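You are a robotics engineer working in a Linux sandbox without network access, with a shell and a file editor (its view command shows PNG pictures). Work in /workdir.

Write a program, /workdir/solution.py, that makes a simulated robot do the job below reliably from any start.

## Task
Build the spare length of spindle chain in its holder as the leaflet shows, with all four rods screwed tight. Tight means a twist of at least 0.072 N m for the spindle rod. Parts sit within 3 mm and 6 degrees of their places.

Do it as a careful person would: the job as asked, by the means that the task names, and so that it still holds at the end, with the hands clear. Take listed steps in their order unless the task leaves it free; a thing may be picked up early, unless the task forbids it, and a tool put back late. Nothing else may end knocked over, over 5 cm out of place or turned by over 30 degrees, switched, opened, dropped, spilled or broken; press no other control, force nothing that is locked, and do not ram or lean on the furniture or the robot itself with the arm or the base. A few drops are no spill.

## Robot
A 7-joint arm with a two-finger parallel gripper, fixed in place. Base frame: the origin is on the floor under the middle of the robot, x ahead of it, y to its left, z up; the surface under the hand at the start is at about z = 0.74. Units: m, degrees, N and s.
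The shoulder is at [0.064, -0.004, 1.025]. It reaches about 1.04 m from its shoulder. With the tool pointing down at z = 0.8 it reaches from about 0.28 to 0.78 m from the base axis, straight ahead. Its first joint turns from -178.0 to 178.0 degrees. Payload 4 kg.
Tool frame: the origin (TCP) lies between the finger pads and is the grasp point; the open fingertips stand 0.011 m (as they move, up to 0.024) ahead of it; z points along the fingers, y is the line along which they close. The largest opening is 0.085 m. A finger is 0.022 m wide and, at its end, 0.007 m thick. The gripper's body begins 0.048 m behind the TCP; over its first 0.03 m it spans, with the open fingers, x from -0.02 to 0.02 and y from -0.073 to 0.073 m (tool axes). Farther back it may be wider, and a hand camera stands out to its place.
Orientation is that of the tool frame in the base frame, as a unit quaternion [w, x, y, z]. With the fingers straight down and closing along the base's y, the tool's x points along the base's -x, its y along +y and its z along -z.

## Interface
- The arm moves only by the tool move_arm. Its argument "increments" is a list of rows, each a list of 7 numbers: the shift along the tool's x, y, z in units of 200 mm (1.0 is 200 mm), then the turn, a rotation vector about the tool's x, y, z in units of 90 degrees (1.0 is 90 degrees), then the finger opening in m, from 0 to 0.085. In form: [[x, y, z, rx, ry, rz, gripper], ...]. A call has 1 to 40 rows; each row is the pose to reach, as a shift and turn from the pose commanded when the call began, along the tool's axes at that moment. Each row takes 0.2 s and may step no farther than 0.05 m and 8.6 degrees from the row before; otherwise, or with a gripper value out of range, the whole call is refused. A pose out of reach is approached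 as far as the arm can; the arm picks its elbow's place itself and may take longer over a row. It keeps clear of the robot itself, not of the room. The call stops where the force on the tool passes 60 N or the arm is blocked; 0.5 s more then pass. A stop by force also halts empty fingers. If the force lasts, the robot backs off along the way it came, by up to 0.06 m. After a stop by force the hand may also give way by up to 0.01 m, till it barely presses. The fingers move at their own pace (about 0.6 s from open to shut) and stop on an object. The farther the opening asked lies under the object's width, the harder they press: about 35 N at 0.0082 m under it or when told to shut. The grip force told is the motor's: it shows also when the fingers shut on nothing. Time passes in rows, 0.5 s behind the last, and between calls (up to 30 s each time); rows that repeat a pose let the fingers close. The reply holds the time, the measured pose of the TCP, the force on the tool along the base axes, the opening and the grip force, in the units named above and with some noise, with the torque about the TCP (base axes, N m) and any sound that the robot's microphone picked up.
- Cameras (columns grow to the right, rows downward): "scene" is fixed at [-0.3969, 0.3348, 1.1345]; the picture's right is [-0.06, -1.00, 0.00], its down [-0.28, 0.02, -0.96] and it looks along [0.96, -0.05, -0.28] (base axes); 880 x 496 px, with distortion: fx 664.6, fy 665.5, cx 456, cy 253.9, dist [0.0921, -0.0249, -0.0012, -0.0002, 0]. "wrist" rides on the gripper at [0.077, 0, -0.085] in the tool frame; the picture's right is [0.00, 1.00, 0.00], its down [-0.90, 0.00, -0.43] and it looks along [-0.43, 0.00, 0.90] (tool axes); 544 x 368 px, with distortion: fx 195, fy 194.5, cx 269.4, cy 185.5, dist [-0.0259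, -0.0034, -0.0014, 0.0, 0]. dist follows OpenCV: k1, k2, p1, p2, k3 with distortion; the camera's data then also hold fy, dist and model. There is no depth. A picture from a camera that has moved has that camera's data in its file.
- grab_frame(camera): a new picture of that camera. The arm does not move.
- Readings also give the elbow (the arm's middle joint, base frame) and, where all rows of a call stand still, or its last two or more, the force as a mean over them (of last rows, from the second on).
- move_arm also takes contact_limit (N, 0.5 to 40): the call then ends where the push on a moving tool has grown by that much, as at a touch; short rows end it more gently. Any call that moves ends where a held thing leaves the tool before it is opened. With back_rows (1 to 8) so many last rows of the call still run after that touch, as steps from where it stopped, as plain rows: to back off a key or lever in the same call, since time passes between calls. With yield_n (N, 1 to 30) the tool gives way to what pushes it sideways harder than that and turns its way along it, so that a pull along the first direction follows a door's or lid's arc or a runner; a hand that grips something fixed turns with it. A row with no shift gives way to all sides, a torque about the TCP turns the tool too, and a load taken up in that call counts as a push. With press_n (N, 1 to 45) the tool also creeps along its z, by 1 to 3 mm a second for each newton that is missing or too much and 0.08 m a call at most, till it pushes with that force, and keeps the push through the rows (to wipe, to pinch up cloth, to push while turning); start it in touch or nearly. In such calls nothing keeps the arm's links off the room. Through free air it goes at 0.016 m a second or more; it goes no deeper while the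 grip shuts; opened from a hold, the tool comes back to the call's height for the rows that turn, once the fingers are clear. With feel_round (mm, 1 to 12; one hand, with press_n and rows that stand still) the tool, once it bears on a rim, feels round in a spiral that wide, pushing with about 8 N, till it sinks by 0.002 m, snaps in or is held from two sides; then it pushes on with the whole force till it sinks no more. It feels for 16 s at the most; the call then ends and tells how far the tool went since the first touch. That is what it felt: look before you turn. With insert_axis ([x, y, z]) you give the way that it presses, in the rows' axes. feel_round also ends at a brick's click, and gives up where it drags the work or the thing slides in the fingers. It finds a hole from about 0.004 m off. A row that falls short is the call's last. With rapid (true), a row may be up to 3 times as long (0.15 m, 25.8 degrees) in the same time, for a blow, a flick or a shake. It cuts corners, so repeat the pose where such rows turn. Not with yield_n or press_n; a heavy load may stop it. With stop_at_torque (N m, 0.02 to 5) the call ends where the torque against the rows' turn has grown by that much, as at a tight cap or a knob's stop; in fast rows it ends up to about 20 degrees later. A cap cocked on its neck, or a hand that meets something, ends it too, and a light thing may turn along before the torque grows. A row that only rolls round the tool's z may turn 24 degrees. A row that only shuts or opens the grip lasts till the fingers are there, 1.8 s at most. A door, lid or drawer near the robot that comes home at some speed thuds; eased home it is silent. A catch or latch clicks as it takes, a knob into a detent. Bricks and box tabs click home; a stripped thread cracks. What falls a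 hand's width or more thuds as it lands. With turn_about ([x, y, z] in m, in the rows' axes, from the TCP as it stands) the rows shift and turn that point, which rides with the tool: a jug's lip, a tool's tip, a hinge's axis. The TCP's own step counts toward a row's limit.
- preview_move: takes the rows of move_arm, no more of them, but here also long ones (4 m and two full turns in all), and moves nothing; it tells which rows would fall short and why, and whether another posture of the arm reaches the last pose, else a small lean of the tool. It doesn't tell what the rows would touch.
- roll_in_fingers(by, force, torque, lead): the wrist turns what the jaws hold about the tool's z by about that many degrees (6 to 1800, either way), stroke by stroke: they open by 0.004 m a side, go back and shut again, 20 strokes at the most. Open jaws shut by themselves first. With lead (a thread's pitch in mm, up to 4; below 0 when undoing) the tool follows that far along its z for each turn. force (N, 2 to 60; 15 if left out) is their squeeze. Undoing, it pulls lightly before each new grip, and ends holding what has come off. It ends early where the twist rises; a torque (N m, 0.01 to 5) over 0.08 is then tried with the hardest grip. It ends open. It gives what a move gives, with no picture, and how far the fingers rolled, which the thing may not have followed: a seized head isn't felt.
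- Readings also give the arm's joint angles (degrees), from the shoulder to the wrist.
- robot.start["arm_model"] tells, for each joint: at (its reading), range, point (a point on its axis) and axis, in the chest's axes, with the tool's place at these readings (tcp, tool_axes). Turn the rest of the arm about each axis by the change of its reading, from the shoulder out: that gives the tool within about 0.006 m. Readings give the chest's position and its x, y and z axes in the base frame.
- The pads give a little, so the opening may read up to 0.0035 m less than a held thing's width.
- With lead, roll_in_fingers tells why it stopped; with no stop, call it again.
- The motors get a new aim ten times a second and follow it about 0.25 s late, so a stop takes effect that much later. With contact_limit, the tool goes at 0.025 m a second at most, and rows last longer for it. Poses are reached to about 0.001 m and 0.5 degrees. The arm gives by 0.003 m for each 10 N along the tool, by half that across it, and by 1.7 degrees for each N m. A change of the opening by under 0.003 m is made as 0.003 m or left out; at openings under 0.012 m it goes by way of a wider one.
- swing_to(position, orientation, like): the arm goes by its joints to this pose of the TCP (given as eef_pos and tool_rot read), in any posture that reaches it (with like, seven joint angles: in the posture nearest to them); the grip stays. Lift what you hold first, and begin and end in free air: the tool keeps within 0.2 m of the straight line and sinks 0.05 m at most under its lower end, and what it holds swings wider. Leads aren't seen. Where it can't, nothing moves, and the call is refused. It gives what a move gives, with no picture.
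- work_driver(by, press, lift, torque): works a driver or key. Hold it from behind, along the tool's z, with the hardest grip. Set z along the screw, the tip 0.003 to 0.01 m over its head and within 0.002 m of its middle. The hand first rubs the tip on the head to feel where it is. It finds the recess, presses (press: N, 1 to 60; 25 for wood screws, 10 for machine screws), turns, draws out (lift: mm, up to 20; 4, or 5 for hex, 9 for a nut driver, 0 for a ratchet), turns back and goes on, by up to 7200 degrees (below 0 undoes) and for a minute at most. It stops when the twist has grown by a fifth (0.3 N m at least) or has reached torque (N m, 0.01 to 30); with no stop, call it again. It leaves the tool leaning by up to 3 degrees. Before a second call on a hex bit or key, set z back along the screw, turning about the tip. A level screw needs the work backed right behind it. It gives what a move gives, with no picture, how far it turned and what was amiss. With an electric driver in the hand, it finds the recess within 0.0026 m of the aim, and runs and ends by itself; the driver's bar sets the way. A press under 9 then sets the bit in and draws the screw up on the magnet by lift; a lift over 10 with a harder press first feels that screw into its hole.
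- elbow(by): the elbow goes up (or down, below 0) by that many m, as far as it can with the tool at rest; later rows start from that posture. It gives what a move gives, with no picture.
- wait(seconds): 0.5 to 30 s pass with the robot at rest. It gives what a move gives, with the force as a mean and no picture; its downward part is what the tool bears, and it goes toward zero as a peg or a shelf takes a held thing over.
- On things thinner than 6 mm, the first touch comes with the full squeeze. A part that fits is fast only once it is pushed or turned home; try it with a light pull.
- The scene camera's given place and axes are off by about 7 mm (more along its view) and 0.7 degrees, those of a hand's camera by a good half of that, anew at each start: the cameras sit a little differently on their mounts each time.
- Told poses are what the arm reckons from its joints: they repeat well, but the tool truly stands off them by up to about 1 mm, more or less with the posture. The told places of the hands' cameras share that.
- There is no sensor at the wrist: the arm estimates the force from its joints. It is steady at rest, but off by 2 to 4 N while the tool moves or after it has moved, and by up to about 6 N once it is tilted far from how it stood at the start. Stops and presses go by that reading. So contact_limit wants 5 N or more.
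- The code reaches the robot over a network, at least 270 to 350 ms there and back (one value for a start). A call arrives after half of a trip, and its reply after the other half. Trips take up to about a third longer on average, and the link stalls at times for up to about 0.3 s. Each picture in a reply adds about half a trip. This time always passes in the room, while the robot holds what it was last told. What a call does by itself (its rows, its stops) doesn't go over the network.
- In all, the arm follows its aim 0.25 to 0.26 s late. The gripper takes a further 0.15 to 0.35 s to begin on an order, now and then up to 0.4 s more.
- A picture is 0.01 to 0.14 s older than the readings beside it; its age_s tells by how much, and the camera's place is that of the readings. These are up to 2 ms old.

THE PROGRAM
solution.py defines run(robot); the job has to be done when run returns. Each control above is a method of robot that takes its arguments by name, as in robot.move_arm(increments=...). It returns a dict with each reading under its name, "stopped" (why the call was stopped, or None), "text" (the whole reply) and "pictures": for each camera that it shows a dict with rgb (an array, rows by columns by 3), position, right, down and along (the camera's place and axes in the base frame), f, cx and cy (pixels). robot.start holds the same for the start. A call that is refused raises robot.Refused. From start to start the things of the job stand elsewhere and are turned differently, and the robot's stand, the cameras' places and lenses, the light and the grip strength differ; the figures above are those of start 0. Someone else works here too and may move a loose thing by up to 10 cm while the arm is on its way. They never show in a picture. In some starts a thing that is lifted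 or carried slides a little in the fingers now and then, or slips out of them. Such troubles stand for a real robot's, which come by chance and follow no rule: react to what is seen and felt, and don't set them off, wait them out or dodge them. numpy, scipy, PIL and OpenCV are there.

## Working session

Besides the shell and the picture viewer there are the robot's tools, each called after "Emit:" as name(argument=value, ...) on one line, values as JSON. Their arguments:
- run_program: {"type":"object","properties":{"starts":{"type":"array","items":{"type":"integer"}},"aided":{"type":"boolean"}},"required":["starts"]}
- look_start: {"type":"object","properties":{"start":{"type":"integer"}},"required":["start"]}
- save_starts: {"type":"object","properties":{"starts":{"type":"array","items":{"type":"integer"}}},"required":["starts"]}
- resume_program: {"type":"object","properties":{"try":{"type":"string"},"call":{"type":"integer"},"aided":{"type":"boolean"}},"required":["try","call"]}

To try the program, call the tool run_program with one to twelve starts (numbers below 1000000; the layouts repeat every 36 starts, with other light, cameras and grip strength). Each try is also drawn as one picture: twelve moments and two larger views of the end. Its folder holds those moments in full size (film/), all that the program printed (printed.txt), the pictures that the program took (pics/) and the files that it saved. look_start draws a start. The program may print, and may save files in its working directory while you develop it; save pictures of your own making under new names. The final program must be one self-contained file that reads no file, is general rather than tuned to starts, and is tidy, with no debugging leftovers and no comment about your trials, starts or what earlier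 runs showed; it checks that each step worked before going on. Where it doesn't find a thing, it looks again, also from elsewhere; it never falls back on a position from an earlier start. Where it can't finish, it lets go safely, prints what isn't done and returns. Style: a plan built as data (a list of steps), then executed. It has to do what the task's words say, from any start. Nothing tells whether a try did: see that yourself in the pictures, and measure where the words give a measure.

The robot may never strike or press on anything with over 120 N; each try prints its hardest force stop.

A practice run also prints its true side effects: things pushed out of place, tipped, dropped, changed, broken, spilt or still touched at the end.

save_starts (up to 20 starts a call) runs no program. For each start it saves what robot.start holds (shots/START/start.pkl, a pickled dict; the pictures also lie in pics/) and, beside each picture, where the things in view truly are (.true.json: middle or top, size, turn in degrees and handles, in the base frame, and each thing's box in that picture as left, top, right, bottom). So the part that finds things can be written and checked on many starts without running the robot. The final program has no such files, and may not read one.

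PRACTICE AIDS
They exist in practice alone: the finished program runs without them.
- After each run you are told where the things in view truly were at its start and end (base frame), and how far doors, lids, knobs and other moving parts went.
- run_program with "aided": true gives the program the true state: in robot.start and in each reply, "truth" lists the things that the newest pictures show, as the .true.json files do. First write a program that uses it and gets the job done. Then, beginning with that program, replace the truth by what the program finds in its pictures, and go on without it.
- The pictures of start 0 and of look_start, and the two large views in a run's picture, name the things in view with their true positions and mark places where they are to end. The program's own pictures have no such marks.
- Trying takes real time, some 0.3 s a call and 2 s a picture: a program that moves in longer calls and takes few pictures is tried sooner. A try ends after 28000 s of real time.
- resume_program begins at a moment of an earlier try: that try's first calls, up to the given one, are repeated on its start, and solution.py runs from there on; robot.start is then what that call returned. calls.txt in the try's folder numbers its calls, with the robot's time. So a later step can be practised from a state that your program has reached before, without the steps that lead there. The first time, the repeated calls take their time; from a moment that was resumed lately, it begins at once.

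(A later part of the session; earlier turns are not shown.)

```bash
cd /workdir; cat src/a_*.py src/b_*.py src/c_*.py
```

```text
"""Build the spare length of spindle chain in its holder.

The hand camera calibrates itself on the holder, finds the parts in a survey of the bench and
measures each of them again before it is gripped, in the fingers and in its place.  PLAN, near
the end of the file, lists the leaflet's steps; Job carries them out and checks each one.
Lengths are in metres and angles in radians unless a comment says otherwise.
"""
from collections import Counter
from copy import copy
from dataclasses import dataclass, replace
from functools import partial
from itertools import product

import cv2
import numpy as np
from scipy.ndimage import binary_erosion
from scipy.spatial import cKDTree
from scipy.spatial.transform import Rotation

MM = 1e-3
DEG = np.pi / 180
UP = np.array([0.0, 0.0, 1.0])
SURFACE_GUESS = 0.74


class Trouble(Exception):
    """An attempt went wrong; the step may be tried afresh."""


class Slip(Trouble):
    """The held part has left the fingers."""


# ---------------------------------------------------------------- poses

def turn(vector):
    return cv2.Rodrigues(np.array(vector, float))[0]


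def rotvec(matrix):
    return Rotation.from_matrix(matrix).as_rotvec()


def wrap(angle, period=2 * np.pi):
    return (angle + period / 2) % period - period / 2


def length(vectors):
    return np.linalg.norm(vectors, axis=-1)


def level(vector):
    """The level direction of a vector."""
    return vector * [1, 1, 0] / (length(vector[:2]) + 1e-12)


class Pose:
    """A place p with axes R (as columns)."""

    def __init__(self, p=(0, 0, 0), R=np.eye(3)):
        self.p, self.R = np.array(p, float), np.array(R, float)

    def __matmul__(self, other):
        return Pose(self.out(other.p), self.R @ other.R)

    def inverse(self):
        return Pose(-self.p @ self.R, self.R.T)

    def out(self, points):
        return np.asarray(points) @ self.R.T + self.p

    def into(self, points):
        return (np.asarray(points) - self.p) @ self.R

    def shifted(self, shift):
        return Pose(self.p + shift, self.R)

    def raised(self, height):
        return self.shifted(UP * height)

    def at_height(self, z):
        return self.raised(z - self.p[2])

    def spun(self, angle):
        return Pose(self.p, self.R @ turn(UP * angle))

    def nudged(self, change):
        """Shifted by change[:3] and turned by change[3:6], both in the pose's own axes."""
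        return self @ Pose(change[:3], turn(change[3:6]))

    @property
    def yaw(self):
        return np.arctan2(self.R[1, 0], self.R[0, 0])

    @property
    def lean(self):
        return np.arccos(min(1.0, abs(self.R[2, 2])))


def upright(p, yaw=0.0):
    return Pose(p, turn(UP * yaw))


def hand_axes(yaw, tilt=0.0):
    """Fingers down, the camera towards yaw; a tilt above 0 points the fingers that way too."""
    return turn(UP * yaw) @ np.diag([1.0, -1.0, -1.0]) @ turn([0, tilt, 0])


# ---------------------------------------------------------------- shapes

@dataclass
class Prism:
    """A rectangle (half sizes hx, hy) widened by a radius r and drawn up from z0 to z1, in mm.

    edges: 'all' where every edge shows in pictures, 'outline' where only the silhouette does,
    'top' for the upper rim alone and '' where none can be relied on.
    """
    r: float
    z0: float
    z1: float
    x: float = 0.0
    hx: float = 0.0
    hy: float = 0.0
    edges: str = 'outline'
    hole: bool = False
    taper: float = 0.0

    def contains(self, points):
        x, y, z = np.moveaxis(points / MM, -1, 0)
        off = np.hypot(np.maximum(abs(x - self.x) - self.hx, 0), np.maximum(abs(y) - self.hy, 0))
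        radius = self.r - self.taper * (z - self.z0) / (self.z1 - self.z0)
        return (off <= radius) & (z > self.z0 - 0.3 * self.hole) & (z < self.z1 + 0.3 * self.hole)

    def rim(self, z, gap):
        """Points round the prism at height z, about gap apart (mm), and their outward normals."""
        radius = self.r - self.taper * (z - self.z0) / (self.z1 - self.z0)
        half = np.array([self.hx, self.hy, 0.0])
        count = max(16, int(2 * np.pi * radius / gap)) if radius else 0
        angles = (np.arange(count) + 0.5) * 2 * np.pi / max(count, 1)
        normals = [np.stack([np.cos(angles), np.sin(angles), 0 * angles], 1)]
        cores = [np.sign(normals[0]) * half]
        for along in (0, 1):
            count = int(2 * half[along] / gap)
            run = ((np.arange(count) + 0.5) / max(count, 1) * 2 - 1) * half[along]
            for side in (-1, 1):
                normal = np.eye(3)[1 - along] * side
                normals.append(np.tile(normal, (count, 1)))
                cores.append(normal * half + run[:, None] * np.eye(3)[along])
        normals = np.vstack(normals)
        return (np.vstack(cores) + normals * radius + [self.x, 0, z]) * MM, normals


class Shape:
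    """A thing made of prisms, its origin in the middle of its underside; a black one shows no inner edges."""

    def __init__(self, *prisms, gap=1.0, black=False):
        self.prisms, self.gap, self.black = prisms, gap, black
        self.round = not any(prism.x or prism.hx for prism in prisms)
        self.cloud = np.vstack([prism.rim(z, 3.0)[0] for prism in prisms if not prism.hole
                                for z in np.linspace(prism.z0, prism.z1, 2 + int((prism.z1 - prism.z0) / 6))])

    def contains(self, points):
        inside = np.zeros(points.shape[:-1], bool)
        for prism in self.prisms:
            inside = inside & ~prism.contains(points) if prism.hole else inside | prism.contains(points)
        return inside

    def outlined(self):
        prisms = (replace(prism, edges='' if prism.hole else 'outline') for prism in self.prisms)
        return Shape(*prisms, gap=self.gap, black=self.black)

    def edges(self, eye):
        """Points and tangents of the edges that face an eye, given in the shape's own frame."""
        points, tangents = [], []
        for prism in (prism for prism in self.prisms if prism.edges):
            outward = -1 if prism.hole else 1
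            for z, end in ((prism.z1, 1), (prism.z0, -1))[:1 if prism.edges == 'top' else 2]:
                rim, normals = prism.rim(z, self.gap)
                side_shows = outward * ((eye - rim) * normals).sum(1) > 0
                end_shows = end * (eye[2] - z * MM) > 0
                keep = side_shows != end_shows if prism.edges == 'outline' else side_shows | end_shows
                points.append(rim[keep])
                tangents.append(np.cross(UP, normals[keep]))
            if prism.edges != 'top' and not (prism.hole or prism.hx):
                sight = (eye - [prism.x * MM, 0, 0]) * [1, 1, 0]
                share = min(1.0, prism.r * MM / length(sight))
                ahead = sight / length(sight)
                z = np.arange(prism.z0 + 1, prism.z1, 2 * self.gap)
                radius = prism.r - prism.taper * (z - prism.z0) / (prism.z1 - prism.z0)
                for side in (-1, 1):
                    normal = share * ahead + side * np.sqrt(1 - share ** 2) * np.cross(UP, ahead)
                    points.append((radius[:, None] * normal + z[:, None] * UP + [prism.x, 0, 0]) * MM)
                    tangents.append(np.tile(UP, (len(z), 1)))
        return np.vstack(points), np.vstack(tangents)


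HALF_PITCH = 17.5
ENDS = (-HALF_PITCH, HALF_PITCH)
HOLDER_TOP, PIN_HEIGHT, REST_HEIGHT = 12 * MM, 31 * MM, 13 * MM
ROD_FOOT_IN_RACK, RACK_HEIGHT = 5 * MM, 31 * MM
HOLDER_HALF, CHAIN_HALF = np.array([(90, 30), (66, 12)]) * MM

HOLDER = Shape(Prism(0, -12, 0, hx=89.3, hy=29.6, edges='top'),
               Prism(0, 0, 8.5, hx=66, hy=12.5, edges=''),
               Prism(0, 0.3, 5, hx=60.3, hy=7.5, edges='', hole=True),
               Prism(0, 5, 8.5, hx=67, hy=8.5, edges='', hole=True), gap=3.0)
HOLDER_BLOCK = Shape(Prism(0, -12, 0, hx=89.3, hy=29.6, edges='all'), gap=5.0)
SHAPES = {
    'holder': HOLDER,
    'pin link': Shape(Prism(7, 0, 3, hx=HALF_PITCH),
                      *(Prism(3, 3, 24, x, edges='') for x in ENDS),
                      *(Prism(3, 24, 31, x, taper=0.8, edges='top') for x in ENDS)),
    'inner link': Shape(Prism(7, 0, 3, hx=HALF_PITCH), Prism(7, 14, 17, hx=HALF_PITCH),
                        *(Prism(6.5, 3, 14, x, edges='') for x in ENDS),
                        *(Prism(3.4, 0, 17, x, hole=True, edges='top') for x in ENDS)),
    'steel bush': Shape(Prism(6.5, 0, 17, edges='top'), Prism(3.4, 0, 17, hole=True, edges='top'), gap=0.7),
    'outer plate': Shape(Prism(7, 0, 3, hx=HALF_PITCH), *(Prism(3.4, 0, 3, x, hole=True) for x in ENDS)),
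    'spindle rod': Shape(Prism(7, 0, 24), Prism(5, 24, 98), Prism(3, 98, 127), Prism(3, 127, 133, taper=1.5),
                         black=True),
    'spindle collar': Shape(Prism(10, 0, 22, edges='all'), Prism(4, 0, 22, hole=True, edges='top')),
}
LYING_SHAPES = {kind: shape.outlined() for kind, shape in SHAPES.items()}


def on_its_side(along, height, slope=0.0):
    """A fallen part's pose over the spot where it is gripped: so far along its axis, so high (mm)."""
    axes = turn([0, (90 + slope) * DEG, 0]) @ turn(UP * np.pi / 2)
    return Pose((UP * height - axes[:, 2] * along) * MM, axes)


FALLEN = {
    'pin link': on_its_side(15.5, 4.8, slope=9.7),
    'inner link': on_its_side(8.5, 7),
    'steel bush': on_its_side(8.5, 6.5),
    'outer plate': Pose(),
    'spindle rod': on_its_side(78, 5.5, slope=1.6),
    'spindle collar': on_its_side(11, 10),
}
EITHER_END_UP = ('inner link', 'steel bush', 'spindle collar')


@dataclass(eq=False)
class Thing:
    """A part at a pose; rest is that pose as seen from base, the level frame on which it rests."""
    kind: str
    pose: Pose
    rest: Pose = Pose()
    score: float = 1.0
    propped: bool = False

    @property
    def shape(self):
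        return (LYING_SHAPES if self.lying else SHAPES)[self.kind]

    @property
    def base(self):
        return self.pose @ self.rest.inverse()

    @property
    def lying(self):
        return bool(self.rest.lean > 45 * DEG)

    @property
    def fallen(self):
        return self.lying or self.propped

    @property
    def turns(self):
        """Whether a turn about the vertical changes how it looks."""
        return self.lying or not self.shape.round

    @property
    def cloud(self):
        return self.pose.out(self.shape.cloud)

    @property
    def middle(self):
        return self.pose.out(UP * self.shape.cloud[:, 2].max() / 2)


# ---------------------------------------------------------------- the hand's outline

def fingertip(opening):
    """How far the fingertips stand ahead of the TCP; they swing forward as they close."""
    return np.sqrt(0.0575 ** 2 - (opening / 2 - 0.0055) ** 2) - 0.033


def hand_boxes(opening):
    """Boxes (lowest and highest corner, tool frame) that enclose the hand, fingers first."""
    w, t = opening / 2 / MM, fingertip(opening) / MM
    paired = [((-11, w, t - 6), (11, w + 9, t)),
              ((-11, w, t - 38), (11, w + 14, t - 6)),
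              ((-19, w, t - 46), (19, w + 25, t - 38)),
              ((-19, w * 0.7, t - 62), (19, w + 39 - w / 8, t - 46)),
              ((-20, 0, -110), (20, 64 + w / 3, min(-48, t - 62)))]
    boxes = [box for (x0, y0, z0), (x1, y1, z1) in paired
             for box in (((x0, y0, z0), (x1, y1, z1)), ((x0, -y1, z0), (x1, -y0, z1)))]
    boxes += [((-40, -40, -340), (40, 40, -95)),
              ((-57, -20, -135), (-30, 20, -82)),
              ((40, -16, -135), (105, 16, -80)),
              ((30, -48, -180), (90, 48, -136))]
    return np.array(boxes, float) * MM


def lowest_points(tool, opening):
    """The heights of the lowest corner of the fingers and of the rest of the hand."""
    heights = tool.p[2] + (hand_boxes(opening) * tool.R[2]).min(1).sum(1)
    return heights[:4].min(), heights[4:].min()


# ---------------------------------------------------------------- the arm

class Arm:
    """Moves the tool to poses of the base frame and keeps the newest reading."""

    def __init__(self, robot):
        self.robot, self.reading = robot, robot.start
        self.aim = self.pose
        self.grip = min(0.085, self.reading['opening'])
        model = robot.start['arm_model']
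        points = np.array(model['point']) + robot.start['chest position']
        self.shoulder = np.array([*points[0, :2], points[1, 2]])
        self.upper_arm, self.forearm = length(points[3] - points[1]), length(points[5] - points[3])
        self.hand_length = length(points[5] - robot.start['chest position'] - model['tcp'])

    @property
    def pose(self):
        w, x, y, z = self.reading['tool_rot']
        return Pose(self.reading['eef_pos'], Rotation.from_quat([x, y, z, w]).as_matrix())

    @property
    def opening(self):
        return self.reading['opening']

    @property
    def stopped(self):
        return bool(self.reading['stopped'])

    def bearing(self, point):
        return np.arctan2(point[1] - self.shoulder[1], point[0] - self.shoulder[0])

    def twist(self, pose):
        """The hand's yaw against the arm's bearing; the last joint ends near half a turn of it."""
        return wrap(np.arctan2(pose.R[0, 1], -pose.R[1, 1]) - self.bearing(pose.p))

    def posture(self, pose):
        """The joint angles in degrees that hold a pose with the elbow straight up."""
        wrist = pose.out([0, 0, -self.hand_length]) - self.shoulder
        upper, fore = self.upper_arm, self.forearm
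        elbow = np.arccos(np.clip((wrist @ wrist - upper ** 2 - fore ** 2) / (2 * upper * fore), -1, 1))
        lift = np.arctan2(length(wrist[:2]), wrist[2]) - np.arctan2(fore * np.sin(elbow), upper + fore * np.cos(elbow))
        bearing = np.arctan2(wrist[1], wrist[0])
        hand = turn([0, -lift - elbow, 0]) @ turn(-UP * bearing) @ pose.R
        return np.array([bearing, lift, 0, elbow, -np.arctan2(hand[1, 2], hand[0, 2]),
                         np.arccos(np.clip(hand[2, 2], -1, 1)), np.arctan2(hand[2, 1], hand[2, 0])]) / DEG

    def passes(self, pose):
        """Whether the elbow allows a pose and the wrist stays well bent, so that it cannot flip."""
        _, _, _, elbow, roll, bend, _ = self.posture(pose)
        return 21 < elbow < 141 and abs(roll) < 120 and 10 + abs(roll) / 4 < bend < 110

    def reaches(self, pose):
        return self.passes(pose) and max(abs(self.twist(pose)) / DEG, abs(self.posture(pose)[6])) < 155

    def pulled_in(self, pose):
        """The nearest pose towards or away from the base that the arm passes."""
        outward = level(pose.p - self.shoulder)
        moved = (pose.shifted(outward * shift) for shift in sorted(np.arange(-20, 20) / 100, key=abs))
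        return next(filter(self.passes, moved), pose)

    def way(self, start, end, step=0.045, sweep=8.0 * DEG):
        """Poses along a straight line; the yaw goes round the way that the last joint allows."""
        joint = self.reading['joint angles'][6] * DEG
        wound = joint + wrap(self.twist(start) - joint) if start is self.aim else self.twist(start)
        swing = wrap(self.bearing(end.p) - self.bearing(start.p)) + self.twist(end) - wound
< truncated lines 376-400 >
... grip=None, step=0.045, **options):
        """Go through the goals in straight lines; true if the tool got to the last one."""
        self.grip = self.grip if grip is None else grip
        poses = [self.aim]
        for goal in goals:
            poses += self.way(poses[-1], goal, step)
        poses = poses[1:]
        while poses:
            count = 40 if self.turns_little(poses[:40]) else 18
            batch, poses = poses[:count], poses[count:]
            self.take(self.robot.move_arm(increments=self.rows(batch), **options), batch[-1])
            if self.stopped or length(self.pose.p - batch[-1].p) > 6 * MM:
                return False
        return length(rotvec(self.pose.R.T @ goals[-1].R)) < 2 * DEG

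    def turns_little(self, poses):
        return all(length(rotvec(self.aim.R.T @ pose.R)) < 150 * DEG for pose in poses)

    def go(self, *goals, **options):
        if not (self.move(*goals, **options) or not self.stopped and self.nearly_at(goals[-1])
                and self.move(goals[-1], **options)):
            raise Trouble(self.reading['stopped'] or 'the arm did not get where it was sent')

    def nearly_at(self, pose):
        return length(self.pose.p - pose.p) < 15 * MM

    def settle(self, goal, within=0.3 * MM):
        """Go to a pose and correct what the readings show of a sideways miss."""
        self.go(goal)
        for _ in range(3):
            miss = (goal.p - self.pose.p) * [1, 1, 0]
            if length(miss) < within:
                break
            self.go(self.aim.shifted(0.8 * miss))

    def lower(self, goal, limit=8.0, step=2 * MM):
        """Go slowly to a pose; true if something was touched on the way."""
        self.move(goal, step=step, contact_limit=limit)
        return self.stopped or length(self.pose.p - goal.p) > 2.5 * MM

    def set_grip(self, opening):
        self.move(self.aim, grip=min(max(opening, 0.0), 0.085))

    def rise_to(self, z):
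        if self.aim.p[2] < z - 5 * MM:
            self.move(self.pulled_in(self.aim.at_height(z)))

    def straighten(self):
        """Bring an arm that has folded some odd way back to its usual posture, high over the bench."""
        joints = self.reading['joint angles']
        if abs(joints[2]) < 55 and abs(joints[4]) < 120 and joints[5] > 0:
            return
        side = upright(self.shoulder, self.bearing(self.aim.p))
        high = Pose(side.out([self.forearm, 0, self.upper_arm - self.hand_length]), hand_axes(side.yaw))
        self.rise_to(high.p[2])
        self.move(high)
        orientation = np.roll(Rotation.from_matrix(high.R).as_quat(), 1)
        self.take(self.robot.swing_to(position=high.p.tolist(), orientation=orientation.tolist(),
                                      like=self.posture(high).tolist()))


# ---------------------------------------------------------------- the hand camera

def sample(image, pixels):
    flat = pixels.reshape(-1, 2).astype(np.float32)
    padded = np.resize(flat, (-(-len(flat) // 1024), 1024, 2))
    values = cv2.remap(image, padded, None, cv2.INTER_LINEAR, borderMode=cv2.BORDER_REPLICATE)
    return values.reshape(-1, *image.shape[2:])[:len(flat)].reshape(pixels.shape[:-1] + image.shape[2:])


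def told_pose(picture):
    u, _, v = np.linalg.svd(np.array([picture['right'], picture['down'], picture['along']]).T)
    return Pose(picture['position'], u @ v)


class Camera:
    """What is known of the hand camera: its told mount and the correction found for it.

    The correction holds a shift, a turn, a change of the focal length and one of the centre.
    """

    def __init__(self):
        self.correction = np.zeros(9)
        self.mounts = []

    def note_mount(self, tool, picture):
        mount = tool.inverse() @ told_pose(picture)
        self.mounts.append(np.r_[mount.p, rotvec(mount.R)])

    @property
    def told_mount(self):
        return Pose().nudged(np.mean(self.mounts, 0))

    @property
    def mount(self):
        return self.told_mount.nudged(self.correction)


class View:
    """One picture of the hand camera, with the maps that the measurements use."""

    def __init__(self, picture, camera, opening):
        self.camera, self.opening, self.told = camera, opening, told_pose(picture)
        self.focal = np.array([picture['f'], picture.get('fy', picture['f'])])
        self.centre = np.array([picture['cx'], picture['cy']])
        self.dist = picture.get('dist', np.zeros(5))
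        self.rgb = np.asarray(picture['rgb'])
        image = cv2.GaussianBlur(self.rgb.astype(np.float32), (0, 0), 0.6)
        red, green, blue = np.log(np.moveaxis(image, 2, 0) + 6)
        greenish = (green - red > 0.3) & (blue - green < 0.08)
        mat = np.median(image[greenish], 0) if greenish.sum() > 500 else np.array([50.0, 115.0, 90.0])
        mat_red, mat_green, mat_blue = np.log(mat + 6)
        self.bare = (np.clip(((green - red) / (mat_green - mat_red) - 0.3) / 0.45, 0, 1)
                     * np.clip((0.3 - (blue - green) + (mat_blue - mat_green)) / 0.12, 0, 1)).astype(np.float32)
        self.light = np.log((image.mean(2) + 6) / (mat.mean() + 6)).astype(np.float32)
        self.warmth = (red - blue - 0.25 * (mat_red - mat_blue)).astype(np.float32)
        tone = np.sqrt((image + 6) / np.float32(mat.mean() + 6))
        tone = np.dstack([tone, 1.5 * (tone[..., 1] - tone[..., 0])])
        gx, gy = (cv2.Sobel(tone, cv2.CV_32F, *order, ksize=3) / 8 for order in ((1, 0), (0, 1)))
        self.slopes = np.dstack([(gx * gx).sum(2), (gx * gy).sum(2), (gy * gy).sum(2)]) / 3

    @property
    def eye(self):
        return self.told.nudged(self.camera.correction)

    @property
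    def tool(self):
        return self.told @ self.camera.told_mount.inverse()

    def project(self, points):
        x, y, z = np.moveaxis(self.eye.into(points), -1, 0)
        x, y = (np.clip(value / np.maximum(z, 1e-3), -1.7, 1.7) for value in (x, y))
        k1, k2, p1, p2, k3 = self.dist
        rr = np.minimum(x * x + y * y, 3.6)
        gain = 1 + rr * (k1 + rr * (k2 + rr * k3))
        bent = np.stack([x * gain + 2 * p1 * x * y + p2 * (rr + 2 * x * x),
                         y * gain + p1 * (rr + 2 * y * y) + 2 * p2 * x * y], -1)
        return bent * self.focal * (1 + self.camera.correction[6]) + self.centre + self.camera.correction[7:]

    def in_frame(self, pixels, border=4):
        return ((pixels > border) & (pixels < np.array(self.rgb.shape[1::-1]) - 1 - border)).all(-1)

    def past_hand(self, points, margin=0.7 * MM):
        """Whether the line of sight to each point misses the fingers and the gripper's body."""
        tool = self.tool
        start = tool.into(self.eye.p)
        ray = tool.into(points) - start
        ray = np.where(abs(ray) < 1e-9, 1e-9, ray)
        free = np.ones(points.shape[:-1], bool)
        for low, high in hand_boxes(self.opening)[:-2]:
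            a, b = (low - margin - start) / ray, (high + margin - start) / ray
            free &= np.maximum(np.minimum(a, b).max(-1), 0) > np.minimum(np.maximum(a, b).min(-1), 1)
        return free

    def edge_strength(self, pixels, normals):
        xx, xy, yy = np.moveaxis(sample(self.slopes, pixels), -1, 0)
        nx, ny = normals[..., 0], normals[..., 1]
        return np.sqrt(np.maximum(xx * nx * nx + 2 * xy * nx * ny + yy * ny * ny, 0))


# ---------------------------------------------------------------- fitting shapes to edges

CLEAR_EDGE = 0.03
SIGHT_STEPS = np.r_[0.6, 1.2, 2, 3:20:1.5, 20:60:3, 60:170:5] * MM


class Contour:
    """The edges of a shape that one view can see, and where the picture has them."""

    def __init__(self, view, shape, pose, hiders=(), above=-np.inf):
        self.view = view
        points, tangents = shape.edges(pose.into(view.eye.p))
        world = pose.out(points)
        sight = view.eye.p - world
        steps = (sight / length(sight)[:, None])[:, None] * SIGHT_STEPS[:, None]
        lines = world[:, None] + steps
        hidden = shape.contains(pose.into(lines)).any(1)
        if shape.black:
            hidden |= shape.contains(pose.into(world[:, None] - steps)).any(1)
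        for thing in hiders:
            hidden |= thing.shape.contains(thing.pose.into(lines)).any(1)
        pixels = view.project(world)
        keep = ~hidden & view.past_hand(world) & view.in_frame(pixels) & (world[:, 2] > above)
        along = view.project(pose.out(points + 0.1 * MM * tangents)) - pixels
        self.points = points[keep]
        self.normals = (along[:, ::-1] * [1, -1] / (length(along)[:, None] + 1e-12))[keep]
        self.targets, self.weights = pixels[keep], np.zeros(keep.sum())

    def pixels(self, pose):
        return self.view.project(pose.out(self.points))

    def snap(self, pose, reach):
        """Find the picture's edge for each point, at most reach pixels from where it should be."""
        if not len(self.points):
            return
        pixels, offsets = self.pixels(pose), np.arange(-reach - 0.5, reach + 0.6, 0.5)
        strength = self.view.edge_strength(pixels[:, None] + offsets[:, None] * self.normals[:, None],
                                           self.normals[:, None])
        before, here, after = strength[:, :-2], strength[:, 1:-1], strength[:, 2:]
        merit = np.sqrt(here) * np.exp(-0.7 * (offsets[1:-1] / reach) ** 2) * ((here >= before) & (here > after))
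        pick = np.arange(len(pixels)), merit.argmax(1)
        near = offsets[1:-1][pick[1]]
        a, b, c = (self.view.edge_strength(pixels + (near + step)[:, None] * self.normals, self.normals)
                   for step in (-0.8, 0, 0.8))
        offset = near + 0.8 * np.clip(0.5 * (a - c) / np.minimum(a - 2 * b + c, -1e-6), -0.6, 0.6)
        self.targets = pixels + offset[:, None] * self.normals
        self.weights = np.clip(b / CLEAR_EDGE - 0.3, 0, 1) * (merit[pick] > 0)

    def misses(self, pose):
        return ((self.pixels(pose) - self.targets) * self.normals).sum(1)


def refine(contours, place, values, spread, scale):
    """One robust least-squares step on the contours' misses, with a Gaussian prior round 0.

    place turns the values into the shape's pose; misses far over scale (pixels) count little.
    A view counts as a dozen measurements, since the errors along one edge go together.
    """
    def misses(trial):
        pose = place(trial)
        return np.concatenate([contour.misses(pose) for contour in contours])

    free = np.flatnonzero(spread)
    trust = np.concatenate([contour.weights * min(1, 12 / max(1, len(contour.weights))) for contour in contours])
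    miss = misses(values)
    slope = np.stack([(misses(values + step) - miss) * 1e3 for step in np.diag(spread)[free] * 1e-3], 1)
    change = np.zeros(len(free))
    for _ in range(4):
        weight = trust / 0.25 ** 2 / (1 + ((miss + slope @ change) / scale) ** 2)
        change = -np.linalg.solve(slope.T @ (slope * weight[:, None]) + np.eye(len(free)),
                                  slope.T @ (weight * miss) + values[free] / spread[free])
    values = values.copy()
    values[free] += change * spread[free]
    return values


def converge(contours, place, values, spread, reaches):
    for reach in reaches:
        for contour in contours:
            contour.snap(place(values), reach)
        values = refine(contours, place, values, spread, 0.3 * reach)
    return values


def agreement(contours, pose):
    """The share of the contours' points that lie on a clear edge of the pictures."""
    for contour in contours:
        contour.snap(pose, 1.5)
    hits = np.concatenate([contour.weights * (abs(contour.misses(pose)) < 0.9) for contour in contours])
    return hits.sum() / max(len(hits), 12)


def fit(views, shape, pose, spread, search=(), frame=None, **sight):
    """The pose at which a shape's edges match the pictures best, and how well they match.

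    spread tells how far the pose may be off, as shifts (mm) and turns (degrees) in its own axes
    or those of frame; search lists (axis, range, step) in the same units for a coarse search first.
    """
    units, frame = np.repeat([MM, DEG], 3), frame or pose
    within = frame.inverse() @ pose

    def place(values):
        return frame.nudged(values) @ within

    def contours_at(values):
        return [Contour(view, shape, place(values), **sight) for view in views]

    values = np.zeros(6)
    contours = contours_at(values)
    if sum(len(contour.points) for contour in contours) < 8:
        return pose, 0.0
    if search:
        axes = [axis for axis, _, _ in search]
        grid = np.stack(np.meshgrid(*(np.arange(-far, far + step / 2, step) for _, far, step in search)), -1)
        grid = grid.reshape(-1, len(axes)) * units[axes]
        merit = np.zeros(len(grid))
        for contour in (contour for contour in contours if len(contour.points)):
            pixels = contour.pixels(pose)
            slope = np.stack([contour.pixels(place(np.eye(6)[axis] * 1e-4)) - pixels for axis in axes]) * 1e4
            strength = contour.view.edge_strength(pixels + np.tensordot(grid, slope, 1), contour.normals)
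            merit += np.tanh(strength / (2 * CLEAR_EDGE)).sum(1)
        merit *= 1 - 0.02 * ((grid / (np.array(spread) * units)[axes]) ** 2).sum(1)
        values[axes] = grid[merit.argmax()]
        contours = contours_at(values)
    values = converge(contours, place, values, np.array(spread) * units, (2.5, 2.0))
    contours = contours_at(values)
    values = converge(contours, place, values, np.array(spread) * units, (1.5, 1.5))
    return place(values), agreement(contours, place(values))


def sight_holder(view, guess):
    """Where one picture puts the holder, from a guess that may be some centimetres off."""
    return fit([view], HOLDER_BLOCK, guess, (20, 20, 10, 0, 0, 6),
               search=((0, 27, 1.5), (1, 27, 1.5), (2, 16, 8), (5, 7.5, 1.5)))


def calibrate(camera, near_views, far_views, holder):
    """Fit the camera's correction and the holder's pose together; returns that pose and its match."""
    spread = np.r_[np.array([6, 6, 10]) * MM, [1 * DEG] * 3, 0.002, 0.6, 0.6,
                   np.array([30, 30, 1]) * MM, 0, 0, 10 * DEG]
    origin = holder.at_height(SURFACE_GUESS + HOLDER_TOP)

    def place(values):
        camera.correction = values[:9]
        return origin.nudged(values[9:])

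    values, contours = np.zeros(15), []
    for view in near_views:
        sighted, _ = sight_holder(view, place(values))
        contours.append(Contour(view, HOLDER, sighted))
        contours[-1].snap(sighted, 1.5)
    for scale in (20, 6, 2, 1):
        values = refine(contours, place, values, spread, scale)
    for views, reaches in ((near_views, (3, 2)), (near_views + far_views, (3, 2)), (near_views + far_views, (1.5, 1.5))):
        contours = [Contour(view, HOLDER, place(values)) for view in views]
        values = converge(contours, place, values, spread, reaches)
    return place(values), agreement(contours, place(values))
```

```bash
cd /workdir; sed -n 60,100p src/b_arm.py; cat src/d_*.py
```

```text
    def way(self, start, end, step=0.045, sweep=8.0 * DEG):
        """Poses along a straight line; the yaw goes round the way that the last joint allows."""
        joint = self.reading['joint angles'][6] * DEG
        wound = joint + wrap(self.twist(start) - joint) if start is self.aim else self.twist(start)
        swing = wrap(self.bearing(end.p) - self.bearing(start.p)) + self.twist(end) - wound
        if length(rotvec(start.R.T @ end.R)) < 1 * DEG and length(end.p - start.p) < 0.1:
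            swing = 0.0
        rest = rotvec(start.R.T @ turn(-UP * swing) @ end.R)
        count = int(np.ceil(max(length(end.p - start.p) / step, np.hypot(swing, length(rest)) * 1.05 / sweep, 1)))
        return [Pose(start.p + (end.p - start.p) * share, turn(UP * swing * share) @ start.R @ turn(rest * share))
                for share in np.arange(1, count + 1) / count]

    def rows(self, poses):
        moves = [self.aim.inverse() @ pose for pose in poses]
        return [[*map(float, move.p / 0.2), *map(float, rotvec(move.R) / (np.pi / 2)), float(self.grip)]
                for move in moves]

    def take(self, reading, aim=None):
        """Keep a reply; where the tool is not at the aim, the robot has dropped that aim too."""
        self.reading = reading
        if 'left the tool' in (reading['stopped'] or ''):
            self.aim = self.pose
            raise Slip('the part slipped out of the fingers')
        miss = aim and aim.inverse() @ self.pose
        if not miss or self.stopped or length(miss.p) > 3 * MM or length(rotvec(miss.R)) > 1.2 * DEG:
            self.aim = self.pose
        else:
            self.aim = aim.nudged(0.3 * np.r_[miss.p, rotvec(miss.R)])

    def move(self, *goals, grip=None, step=0.045, **options):
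        """Go through the goals in straight lines; true if the tool got to the last one."""
        self.grip = self.grip if grip is None else grip
        poses = [self.aim]
        for goal in goals:
            poses += self.way(poses[-1], goal, step)
        poses = poses[1:]
        while poses:
            count = 40 if self.turns_little(poses[:40]) else 18
            batch, poses = poses[:count], poses[count:]
            self.take(self.robot.move_arm(increments=self.rows(batch), **options), batch[-1])
# ---------------------------------------------------------------- finding things on the bench

class Chart:
    """Views laid over a level grid round a pose, so that what lies at a given height lines up."""

    def __init__(self, views, origin, half_x, half_y, cell):
        self.views, self.origin, self.cell = views, origin, cell
        x, y = np.meshgrid(np.arange(-half_x, half_x, cell), np.arange(-half_y, half_y, cell))
        self.points = origin.out(np.stack([x, y, 0 * x], -1))
        self.layers = {}

    def weight(self, view, points):
        """How much a view counts at each point: near and steep views count most."""
        coarse = points[::4, ::4]
        seen = view.past_hand(coarse, 3 * MM) & view.in_frame(view.project(coarse), 8)
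        sight = view.eye.p - coarse
        weight = seen * (sight[..., 2] / length(sight)) ** 2 * (0.2 / length(sight)) ** 2
        return cv2.resize(weight.astype(np.float32), points.shape[1::-1])

    def looks(self, height):
        points = self.points + UP * height
        for view in self.views:
            yield self.weight(view, points), sample(np.dstack([1 - view.bare, view.light, view.warmth]),
                                                    view.project(points))

    def layer(self, height):
        """Means over the views of cover (0 for bare mat), light and warmth, and where any view sees."""
        if height not in self.layers:
            total, weights = 0, 1e-6
            for weight, values in self.looks(height):
                total, weights = total + weight[..., None] * values, weights + weight
            self.layers[height] = (*np.moveaxis(total / weights[..., None], -1, 0), weights > 0.01)
        return self.layers[height]

    def mean_over(self, image, region, size, yaw=0.0):
        """The mean of a map over region(x, y) (mm, within size), turned by yaw, round each cell."""
        count = int(size * MM / self.cell) + 1
        x, y = np.meshgrid(*[np.arange(-count, count + 1) * self.cell / MM] * 2)
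        kernel = region(x * np.cos(yaw) + y * np.sin(yaw), y * np.cos(yaw) - x * np.sin(yaw)).astype(np.float32)
        return cv2.filter2D(np.ascontiguousarray(image, np.float32), -1, kernel / kernel.sum())

    def peaks(self, score, least, apart):
        """Local bests of a score map, best first, as (row, column)."""
        size = 2 * int(apart / self.cell) + 1
        best = (score >= cv2.dilate(score, np.ones((size, size), np.uint8))) & (score > least)
        return sorted(map(tuple, np.argwhere(best)), key=lambda at: -score[at])

    def best_turned(self, rate, step, period=np.pi):
        """The best score over all yaws of a thing that looks alike after period, and its yaw."""
        yaws = np.arange(0, period - 1e-6, step)
        scores = np.stack([rate(yaw) for yaw in yaws])
        return scores.max(0), yaws[scores.argmax(0)] + self.origin.yaw


def ramp(value, low, high):
    return np.clip((value - low) / (high - low), 0, 1)


def band(inner, outer, half_x=0.0, half_y=0.0):
    """The region between two distances from a point, a line or a rectangle."""
    def region(x, y):
        off = np.hypot(np.maximum(abs(x) - half_x, 0), np.maximum(abs(y) - half_y, 0))
        return (off >= inner) & (off <= outer)
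    return region


def spot(at, radius):
    return lambda x, y: np.hypot(x - at, y) <= radius


def holder_candidates(view):
    """Poses at which a picture shows a cool grey slab of the holder's size on the mat."""
    chart = Chart([view], upright([*view.tool.p[:2], SURFACE_GUESS]), 0.6, 0.6, 3 * MM)
    cover, light, warmth, seen = chart.layer(HOLDER_TOP)
    steel = seen * cover * ramp(light, -0.6, -0.2) * ramp(warmth, 0.25, 0.1) + 0.4 * ~seen
    bare = seen * (1 - cover) + 0.4 * ~seen
    score, yaws = chart.best_turned(lambda yaw: chart.mean_over(steel, band(0, 0, 86, 27), 92, yaw)
                                    * chart.mean_over(bare, band(7, 17, 90, 30), 114, yaw), 5 * DEG)
    return [upright(chart.points[at] + UP * HOLDER_TOP, yaws[at]) for at in chart.peaks(score, 0.35, 0.06)[:3]]


def ring_score(chart, height, bore, radius):
    """How much each cell looks like the middle of a light ring with a dark bore."""
    cover, light, _, seen = chart.layer(height)
    face, size = band(bore + 0.6, radius - 0.8), radius + 7
    contrast = chart.mean_over(light, face, size) - chart.mean_over(light, band(0, bore - 1.2), size)
    covered = chart.mean_over(cover, face, size)
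    around = chart.mean_over(cover, band(radius + 2.5, radius + 6), size)
    even = np.min([chart.mean_over(cover, lambda x, y: face(x, y) & (x > abs(y)), size, quarter * np.pi / 2)
                   for quarter in range(4)], 0)
    return seen * ramp(contrast, 0.03, 0.45) * ramp(even, 0.2, 0.8) * ramp(covered - around, 0.1, 0.65)


def plate_score(chart, yaw):
    """How much each cell looks like the middle of a dark, cool plate on a lighter, warmer rest."""
    cover, light, warmth, seen = chart.layer(REST_HEIGHT + 3 * MM)

    def mean(image, region):
        return chart.mean_over(image, region, 32, yaw)

    def contrast(image, inner, half_x):
        sides = [mean(image, lambda x, y: (abs(x) < half_x) & (abs(y - at) < 2)) for at in (-11, 11)]
        return np.minimum(*sides) - mean(image, inner)

    holes = np.mean([mean(light, spot(x, 2)) for x in ENDS], 0) - mean(light, band(0, 5, 7))
    return (seen * ramp(contrast(light, band(0, 6, HALF_PITCH), 24), 0.1, 0.8) * ramp(holes, -0.2, 0.2)
            * ramp(contrast(warmth, band(0, 5, 7), 12), 0.02, 0.25) * ramp(mean(cover, band(9, 13, 7)), 0.4, 0.8))


def link_score(chart, kind, yaw):
    """How much each cell looks like the middle of a link that stands on the mat."""
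    cover, light, _, seen = chart.layer(3 * MM if kind == 'pin link' else 17 * MM)

    def mean(image, region):
        return chart.mean_over(image, region, 32, yaw)

    face = band(0, 5.5, 7)
    body = ramp(mean(cover, band(0, 6, HALF_PITCH)) - mean(cover, band(9, 13, HALF_PITCH)), 0.2, 0.8)
    body *= seen * ramp(mean(cover, face), 0.5, 0.9) * ramp(mean(light, face), 0.75, 0.45)
    if kind == 'inner link':
        rims = [mean(light, lambda x, y: band(4, 6)(x - at, y)) - mean(light, spot(at, 2.2)) for at in ENDS]
        return body * ramp(np.minimum(*rims), -0.1, 0.15)
    tip_cover, tip_light, _, _ = chart.layer(PIN_HEIGHT - 2 * MM)
    tips = [mean(tip_cover * ramp(tip_light, -0.35, 0.2), spot(x, 2)) for x in ENDS]
    return body * ramp(np.minimum(*tips), 0.0, 0.4)


def rod_score(chart):
    """How much each cell looks like the axis of a black rod that stands in the rack."""
    levels = []
    for height in (0.045, 0.07, 0.095):
        cover, light, _, seen = chart.layer(height)
        dark = seen * cover * ramp(light, -0.15, -0.5)
        levels.append(chart.mean_over(dark, band(0, 3), 16) - 0.7 * chart.mean_over(dark, band(10, 15), 16))
    return ramp(np.min(levels, 0), 0.15, 0.7)


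def standing_claims(chart, kind):
    """The spots of a chart that look most like a part of this kind as it is laid out."""
    cover, _, _, seen = chart.layer(3 * MM)
    bare = seen * (1 - cover)
    foot, yaws = np.zeros((2, *cover.shape))
    if kind == 'spindle rod':
        foot, score = ROD_FOOT_IN_RACK * (chart.mean_over(bare, band(10, 15), 16) < 0.4), rod_score(chart)
    elif kind == 'spindle collar':
        score = ring_score(chart, 22 * MM, 4.0, 10.0)
    elif kind == 'steel bush':
        score = ring_score(chart, 17 * MM, 3.4, 6.5)
    elif kind == 'outer plate':
        foot += REST_HEIGHT
        score, yaws = chart.best_turned(lambda yaw: plate_score(chart, yaw), 10 * DEG)
    else:
        score, yaws = chart.best_turned(lambda yaw: link_score(chart, kind, yaw), 10 * DEG)
    on_mat = ramp(chart.mean_over(bare, band(0, 70), 70), 0.1, 0.35)
    score = cv2.GaussianBlur((score * on_mat).astype(np.float32), (0, 0), 0.7)
    return [Thing(kind, upright(chart.points[at] + UP * foot[at], yaws[at]), score=score[at])
            for at in chart.peaks(score, 0.15, 8 * MM)[:9]]


def rests(kind):
    """The ways in which a dropped part may rest on the mat, each with a shift to its middle."""
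    for rest in [FALLEN[kind]] + [Pose()] * (kind not in ('outer plate', 'spindle rod')):
        cloud = rest.out(SHAPES[kind].cloud)
        yield rest, Pose(-(cloud.min(0) + cloud.max(0)) / 2 * [1, 1, 0])


def dropped_claims(now, before, kind):
    """The spots where two charts from the same viewpoints differ by a part of this kind."""
    for rest, middle in rests(kind):
        cloud, total, weights = (middle @ rest).out(SHAPES[kind].cloud), 0, 1e-6
        height = cloud[:, 2].mean() + 3 * MM
        for (weight, new), (old_weight, old) in zip(now.looks(height), before.looks(height)):
            weight = np.minimum(weight, old_weight)
            change = np.maximum(new[..., 0] - old[..., 0], 1.5 * new[..., 0] * abs(new[..., 1] - old[..., 1]))
            total, weights = total + weight * np.log(np.clip(change, 0.1, 1)), weights + weight
        change = np.exp(total / weights) * (weights > 0.01)

        def mean(inner, outer, yaw):
            def region(x, y):
                gap = footprint_gap(np.stack([x, y], -1) * MM, cloud) / MM
                return (gap >= inner) & (gap <= outer)
            return now.mean_over(change, region, length(cloud[:, :2]).max() / MM + 10, yaw)

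        score, yaws = now.best_turned(lambda yaw: ramp(mean(0, 1, yaw) - mean(5, 9, yaw), 0.05, 0.6), 10 * DEG, 2 * np.pi)
        for at in now.peaks(score, 0.1, 12 * MM)[:6]:
            yield Thing(kind, upright(now.points[at], yaws[at]) @ middle @ rest, rest, score[at])


def best_views(views, point, count=3):
    def worth(view):
        sight = view.eye.p - point
        seen = view.past_hand(point, 4 * MM) and view.in_frame(view.project(point), 12)
        return seen * sight[2] ** 2 / length(sight) ** 4
    return sorted(views, key=worth)[-count:]


def measure(views, thing, far=3):
    """Fit a thing that rests within far (mm) of where it is thought to; returns the match."""
    in_rack = thing.kind == 'spindle rod' and not thing.lying
    thing.pose, match = fit(views, thing.shape, thing.pose, (far, far, 0, 0, 0, 6 * thing.turns),
                            search=((0, far, 0.75), (1, far, 0.75), (5, 9, 3))[:2 + thing.turns], frame=thing.base,
                            above=thing.pose.p[2] + RACK_HEIGHT - ROD_FOOT_IN_RACK if in_rack else -np.inf)
    return match


def locate(views, claim, holder, others):
    """The best fit round a claim of a part that lies free on the mat or is propped on something."""
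    mat, hiders = holder.p[2] - HOLDER_TOP, others + [Thing('holder', holder)]
    kind, rod, fits = claim.kind, claim.kind == 'spindle rod', []
    spot, pitch = upright(claim.middle, claim.base.yaw).at_height(mat), 8 if rod else 20
    for rest, middle in rests(kind):
        turns = Thing(kind, rest, rest).turns
        yaws = (0, 180) if rod else range(0, 360 if kind == 'pin link' else 180, 20) if turns else (0,)
        for yaw, (slope, lift) in product(yaws, ((0, 0), (0, 12), (pitch, 0), (-pitch, 0))[:4 if turns else 2]):
            frame, propped = spot.spun(yaw * DEG) @ Pose(R=turn([0, slope * DEG, 0])), bool(slope or lift)
            thing = Thing(kind, frame @ middle @ rest, rest, propped=propped)
            rise = mat + lift * MM - thing.cloud[:, 2].min()
            search = [(0, 21 if rod else 10.5, 1.5), (1, 9, 1.5)] + [(5, 9, 3)] * turns
            search += [(2, 4, 2), (4, pitch / 3, pitch / 6 if rod else pitch / 3)][:propped * (1 + turns)]
            spread = (12, 8, 5 * propped, 8 * propped * (not thing.shape.round), 10 * propped * turns, 10 * turns)
            thing.pose, match = fit(views, thing.shape, thing.pose.raised(rise), spread, search, frame.raised(rise),
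                                    hiders=hiders)
            thing.score = (match - 0.1 * propped) * all(apart(thing, other) for other in others)
            fits.append(thing)
    thing = max(fits, key=lambda thing: thing.score)
    base = upright(thing.base.p, thing.base.yaw)
    if thing.propped and thing.middle[2] < mat + Thing(kind, thing.rest).middle[2] + 4.5 * MM:
        thing.pose, thing.propped = base.at_height(mat) @ thing.rest, False
    elif thing.propped:
        thing.rest = base.at_height(thing.cloud[:, 2].min()).inverse() @ thing.pose
    return thing


def footprint_gap(points, cloud):
    """The level distance from each point to the nearest point of a cloud."""
    return cKDTree(cloud[:, :2]).query(points[..., :2])[0]


def apart(thing, other):
    """Whether two finds can be two parts, not one part found twice."""
    gaps = footprint_gap(thing.cloud, other.cloud)
    return gaps.mean() > 6 * MM and (thing.fallen or other.fallen or gaps.min() > 2 * MM)


def rated(views, thing):
    """A claim, measured and scored by how well the edges in the views bear it out."""
    match = measure(best_views(views, thing.base.p), thing)
    thing.score = np.sqrt(thing.score) * match * (0.7 if thing.kind == 'steel bush' else 1) * (1 if match > 0.4 else 0.4)
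    return thing
```

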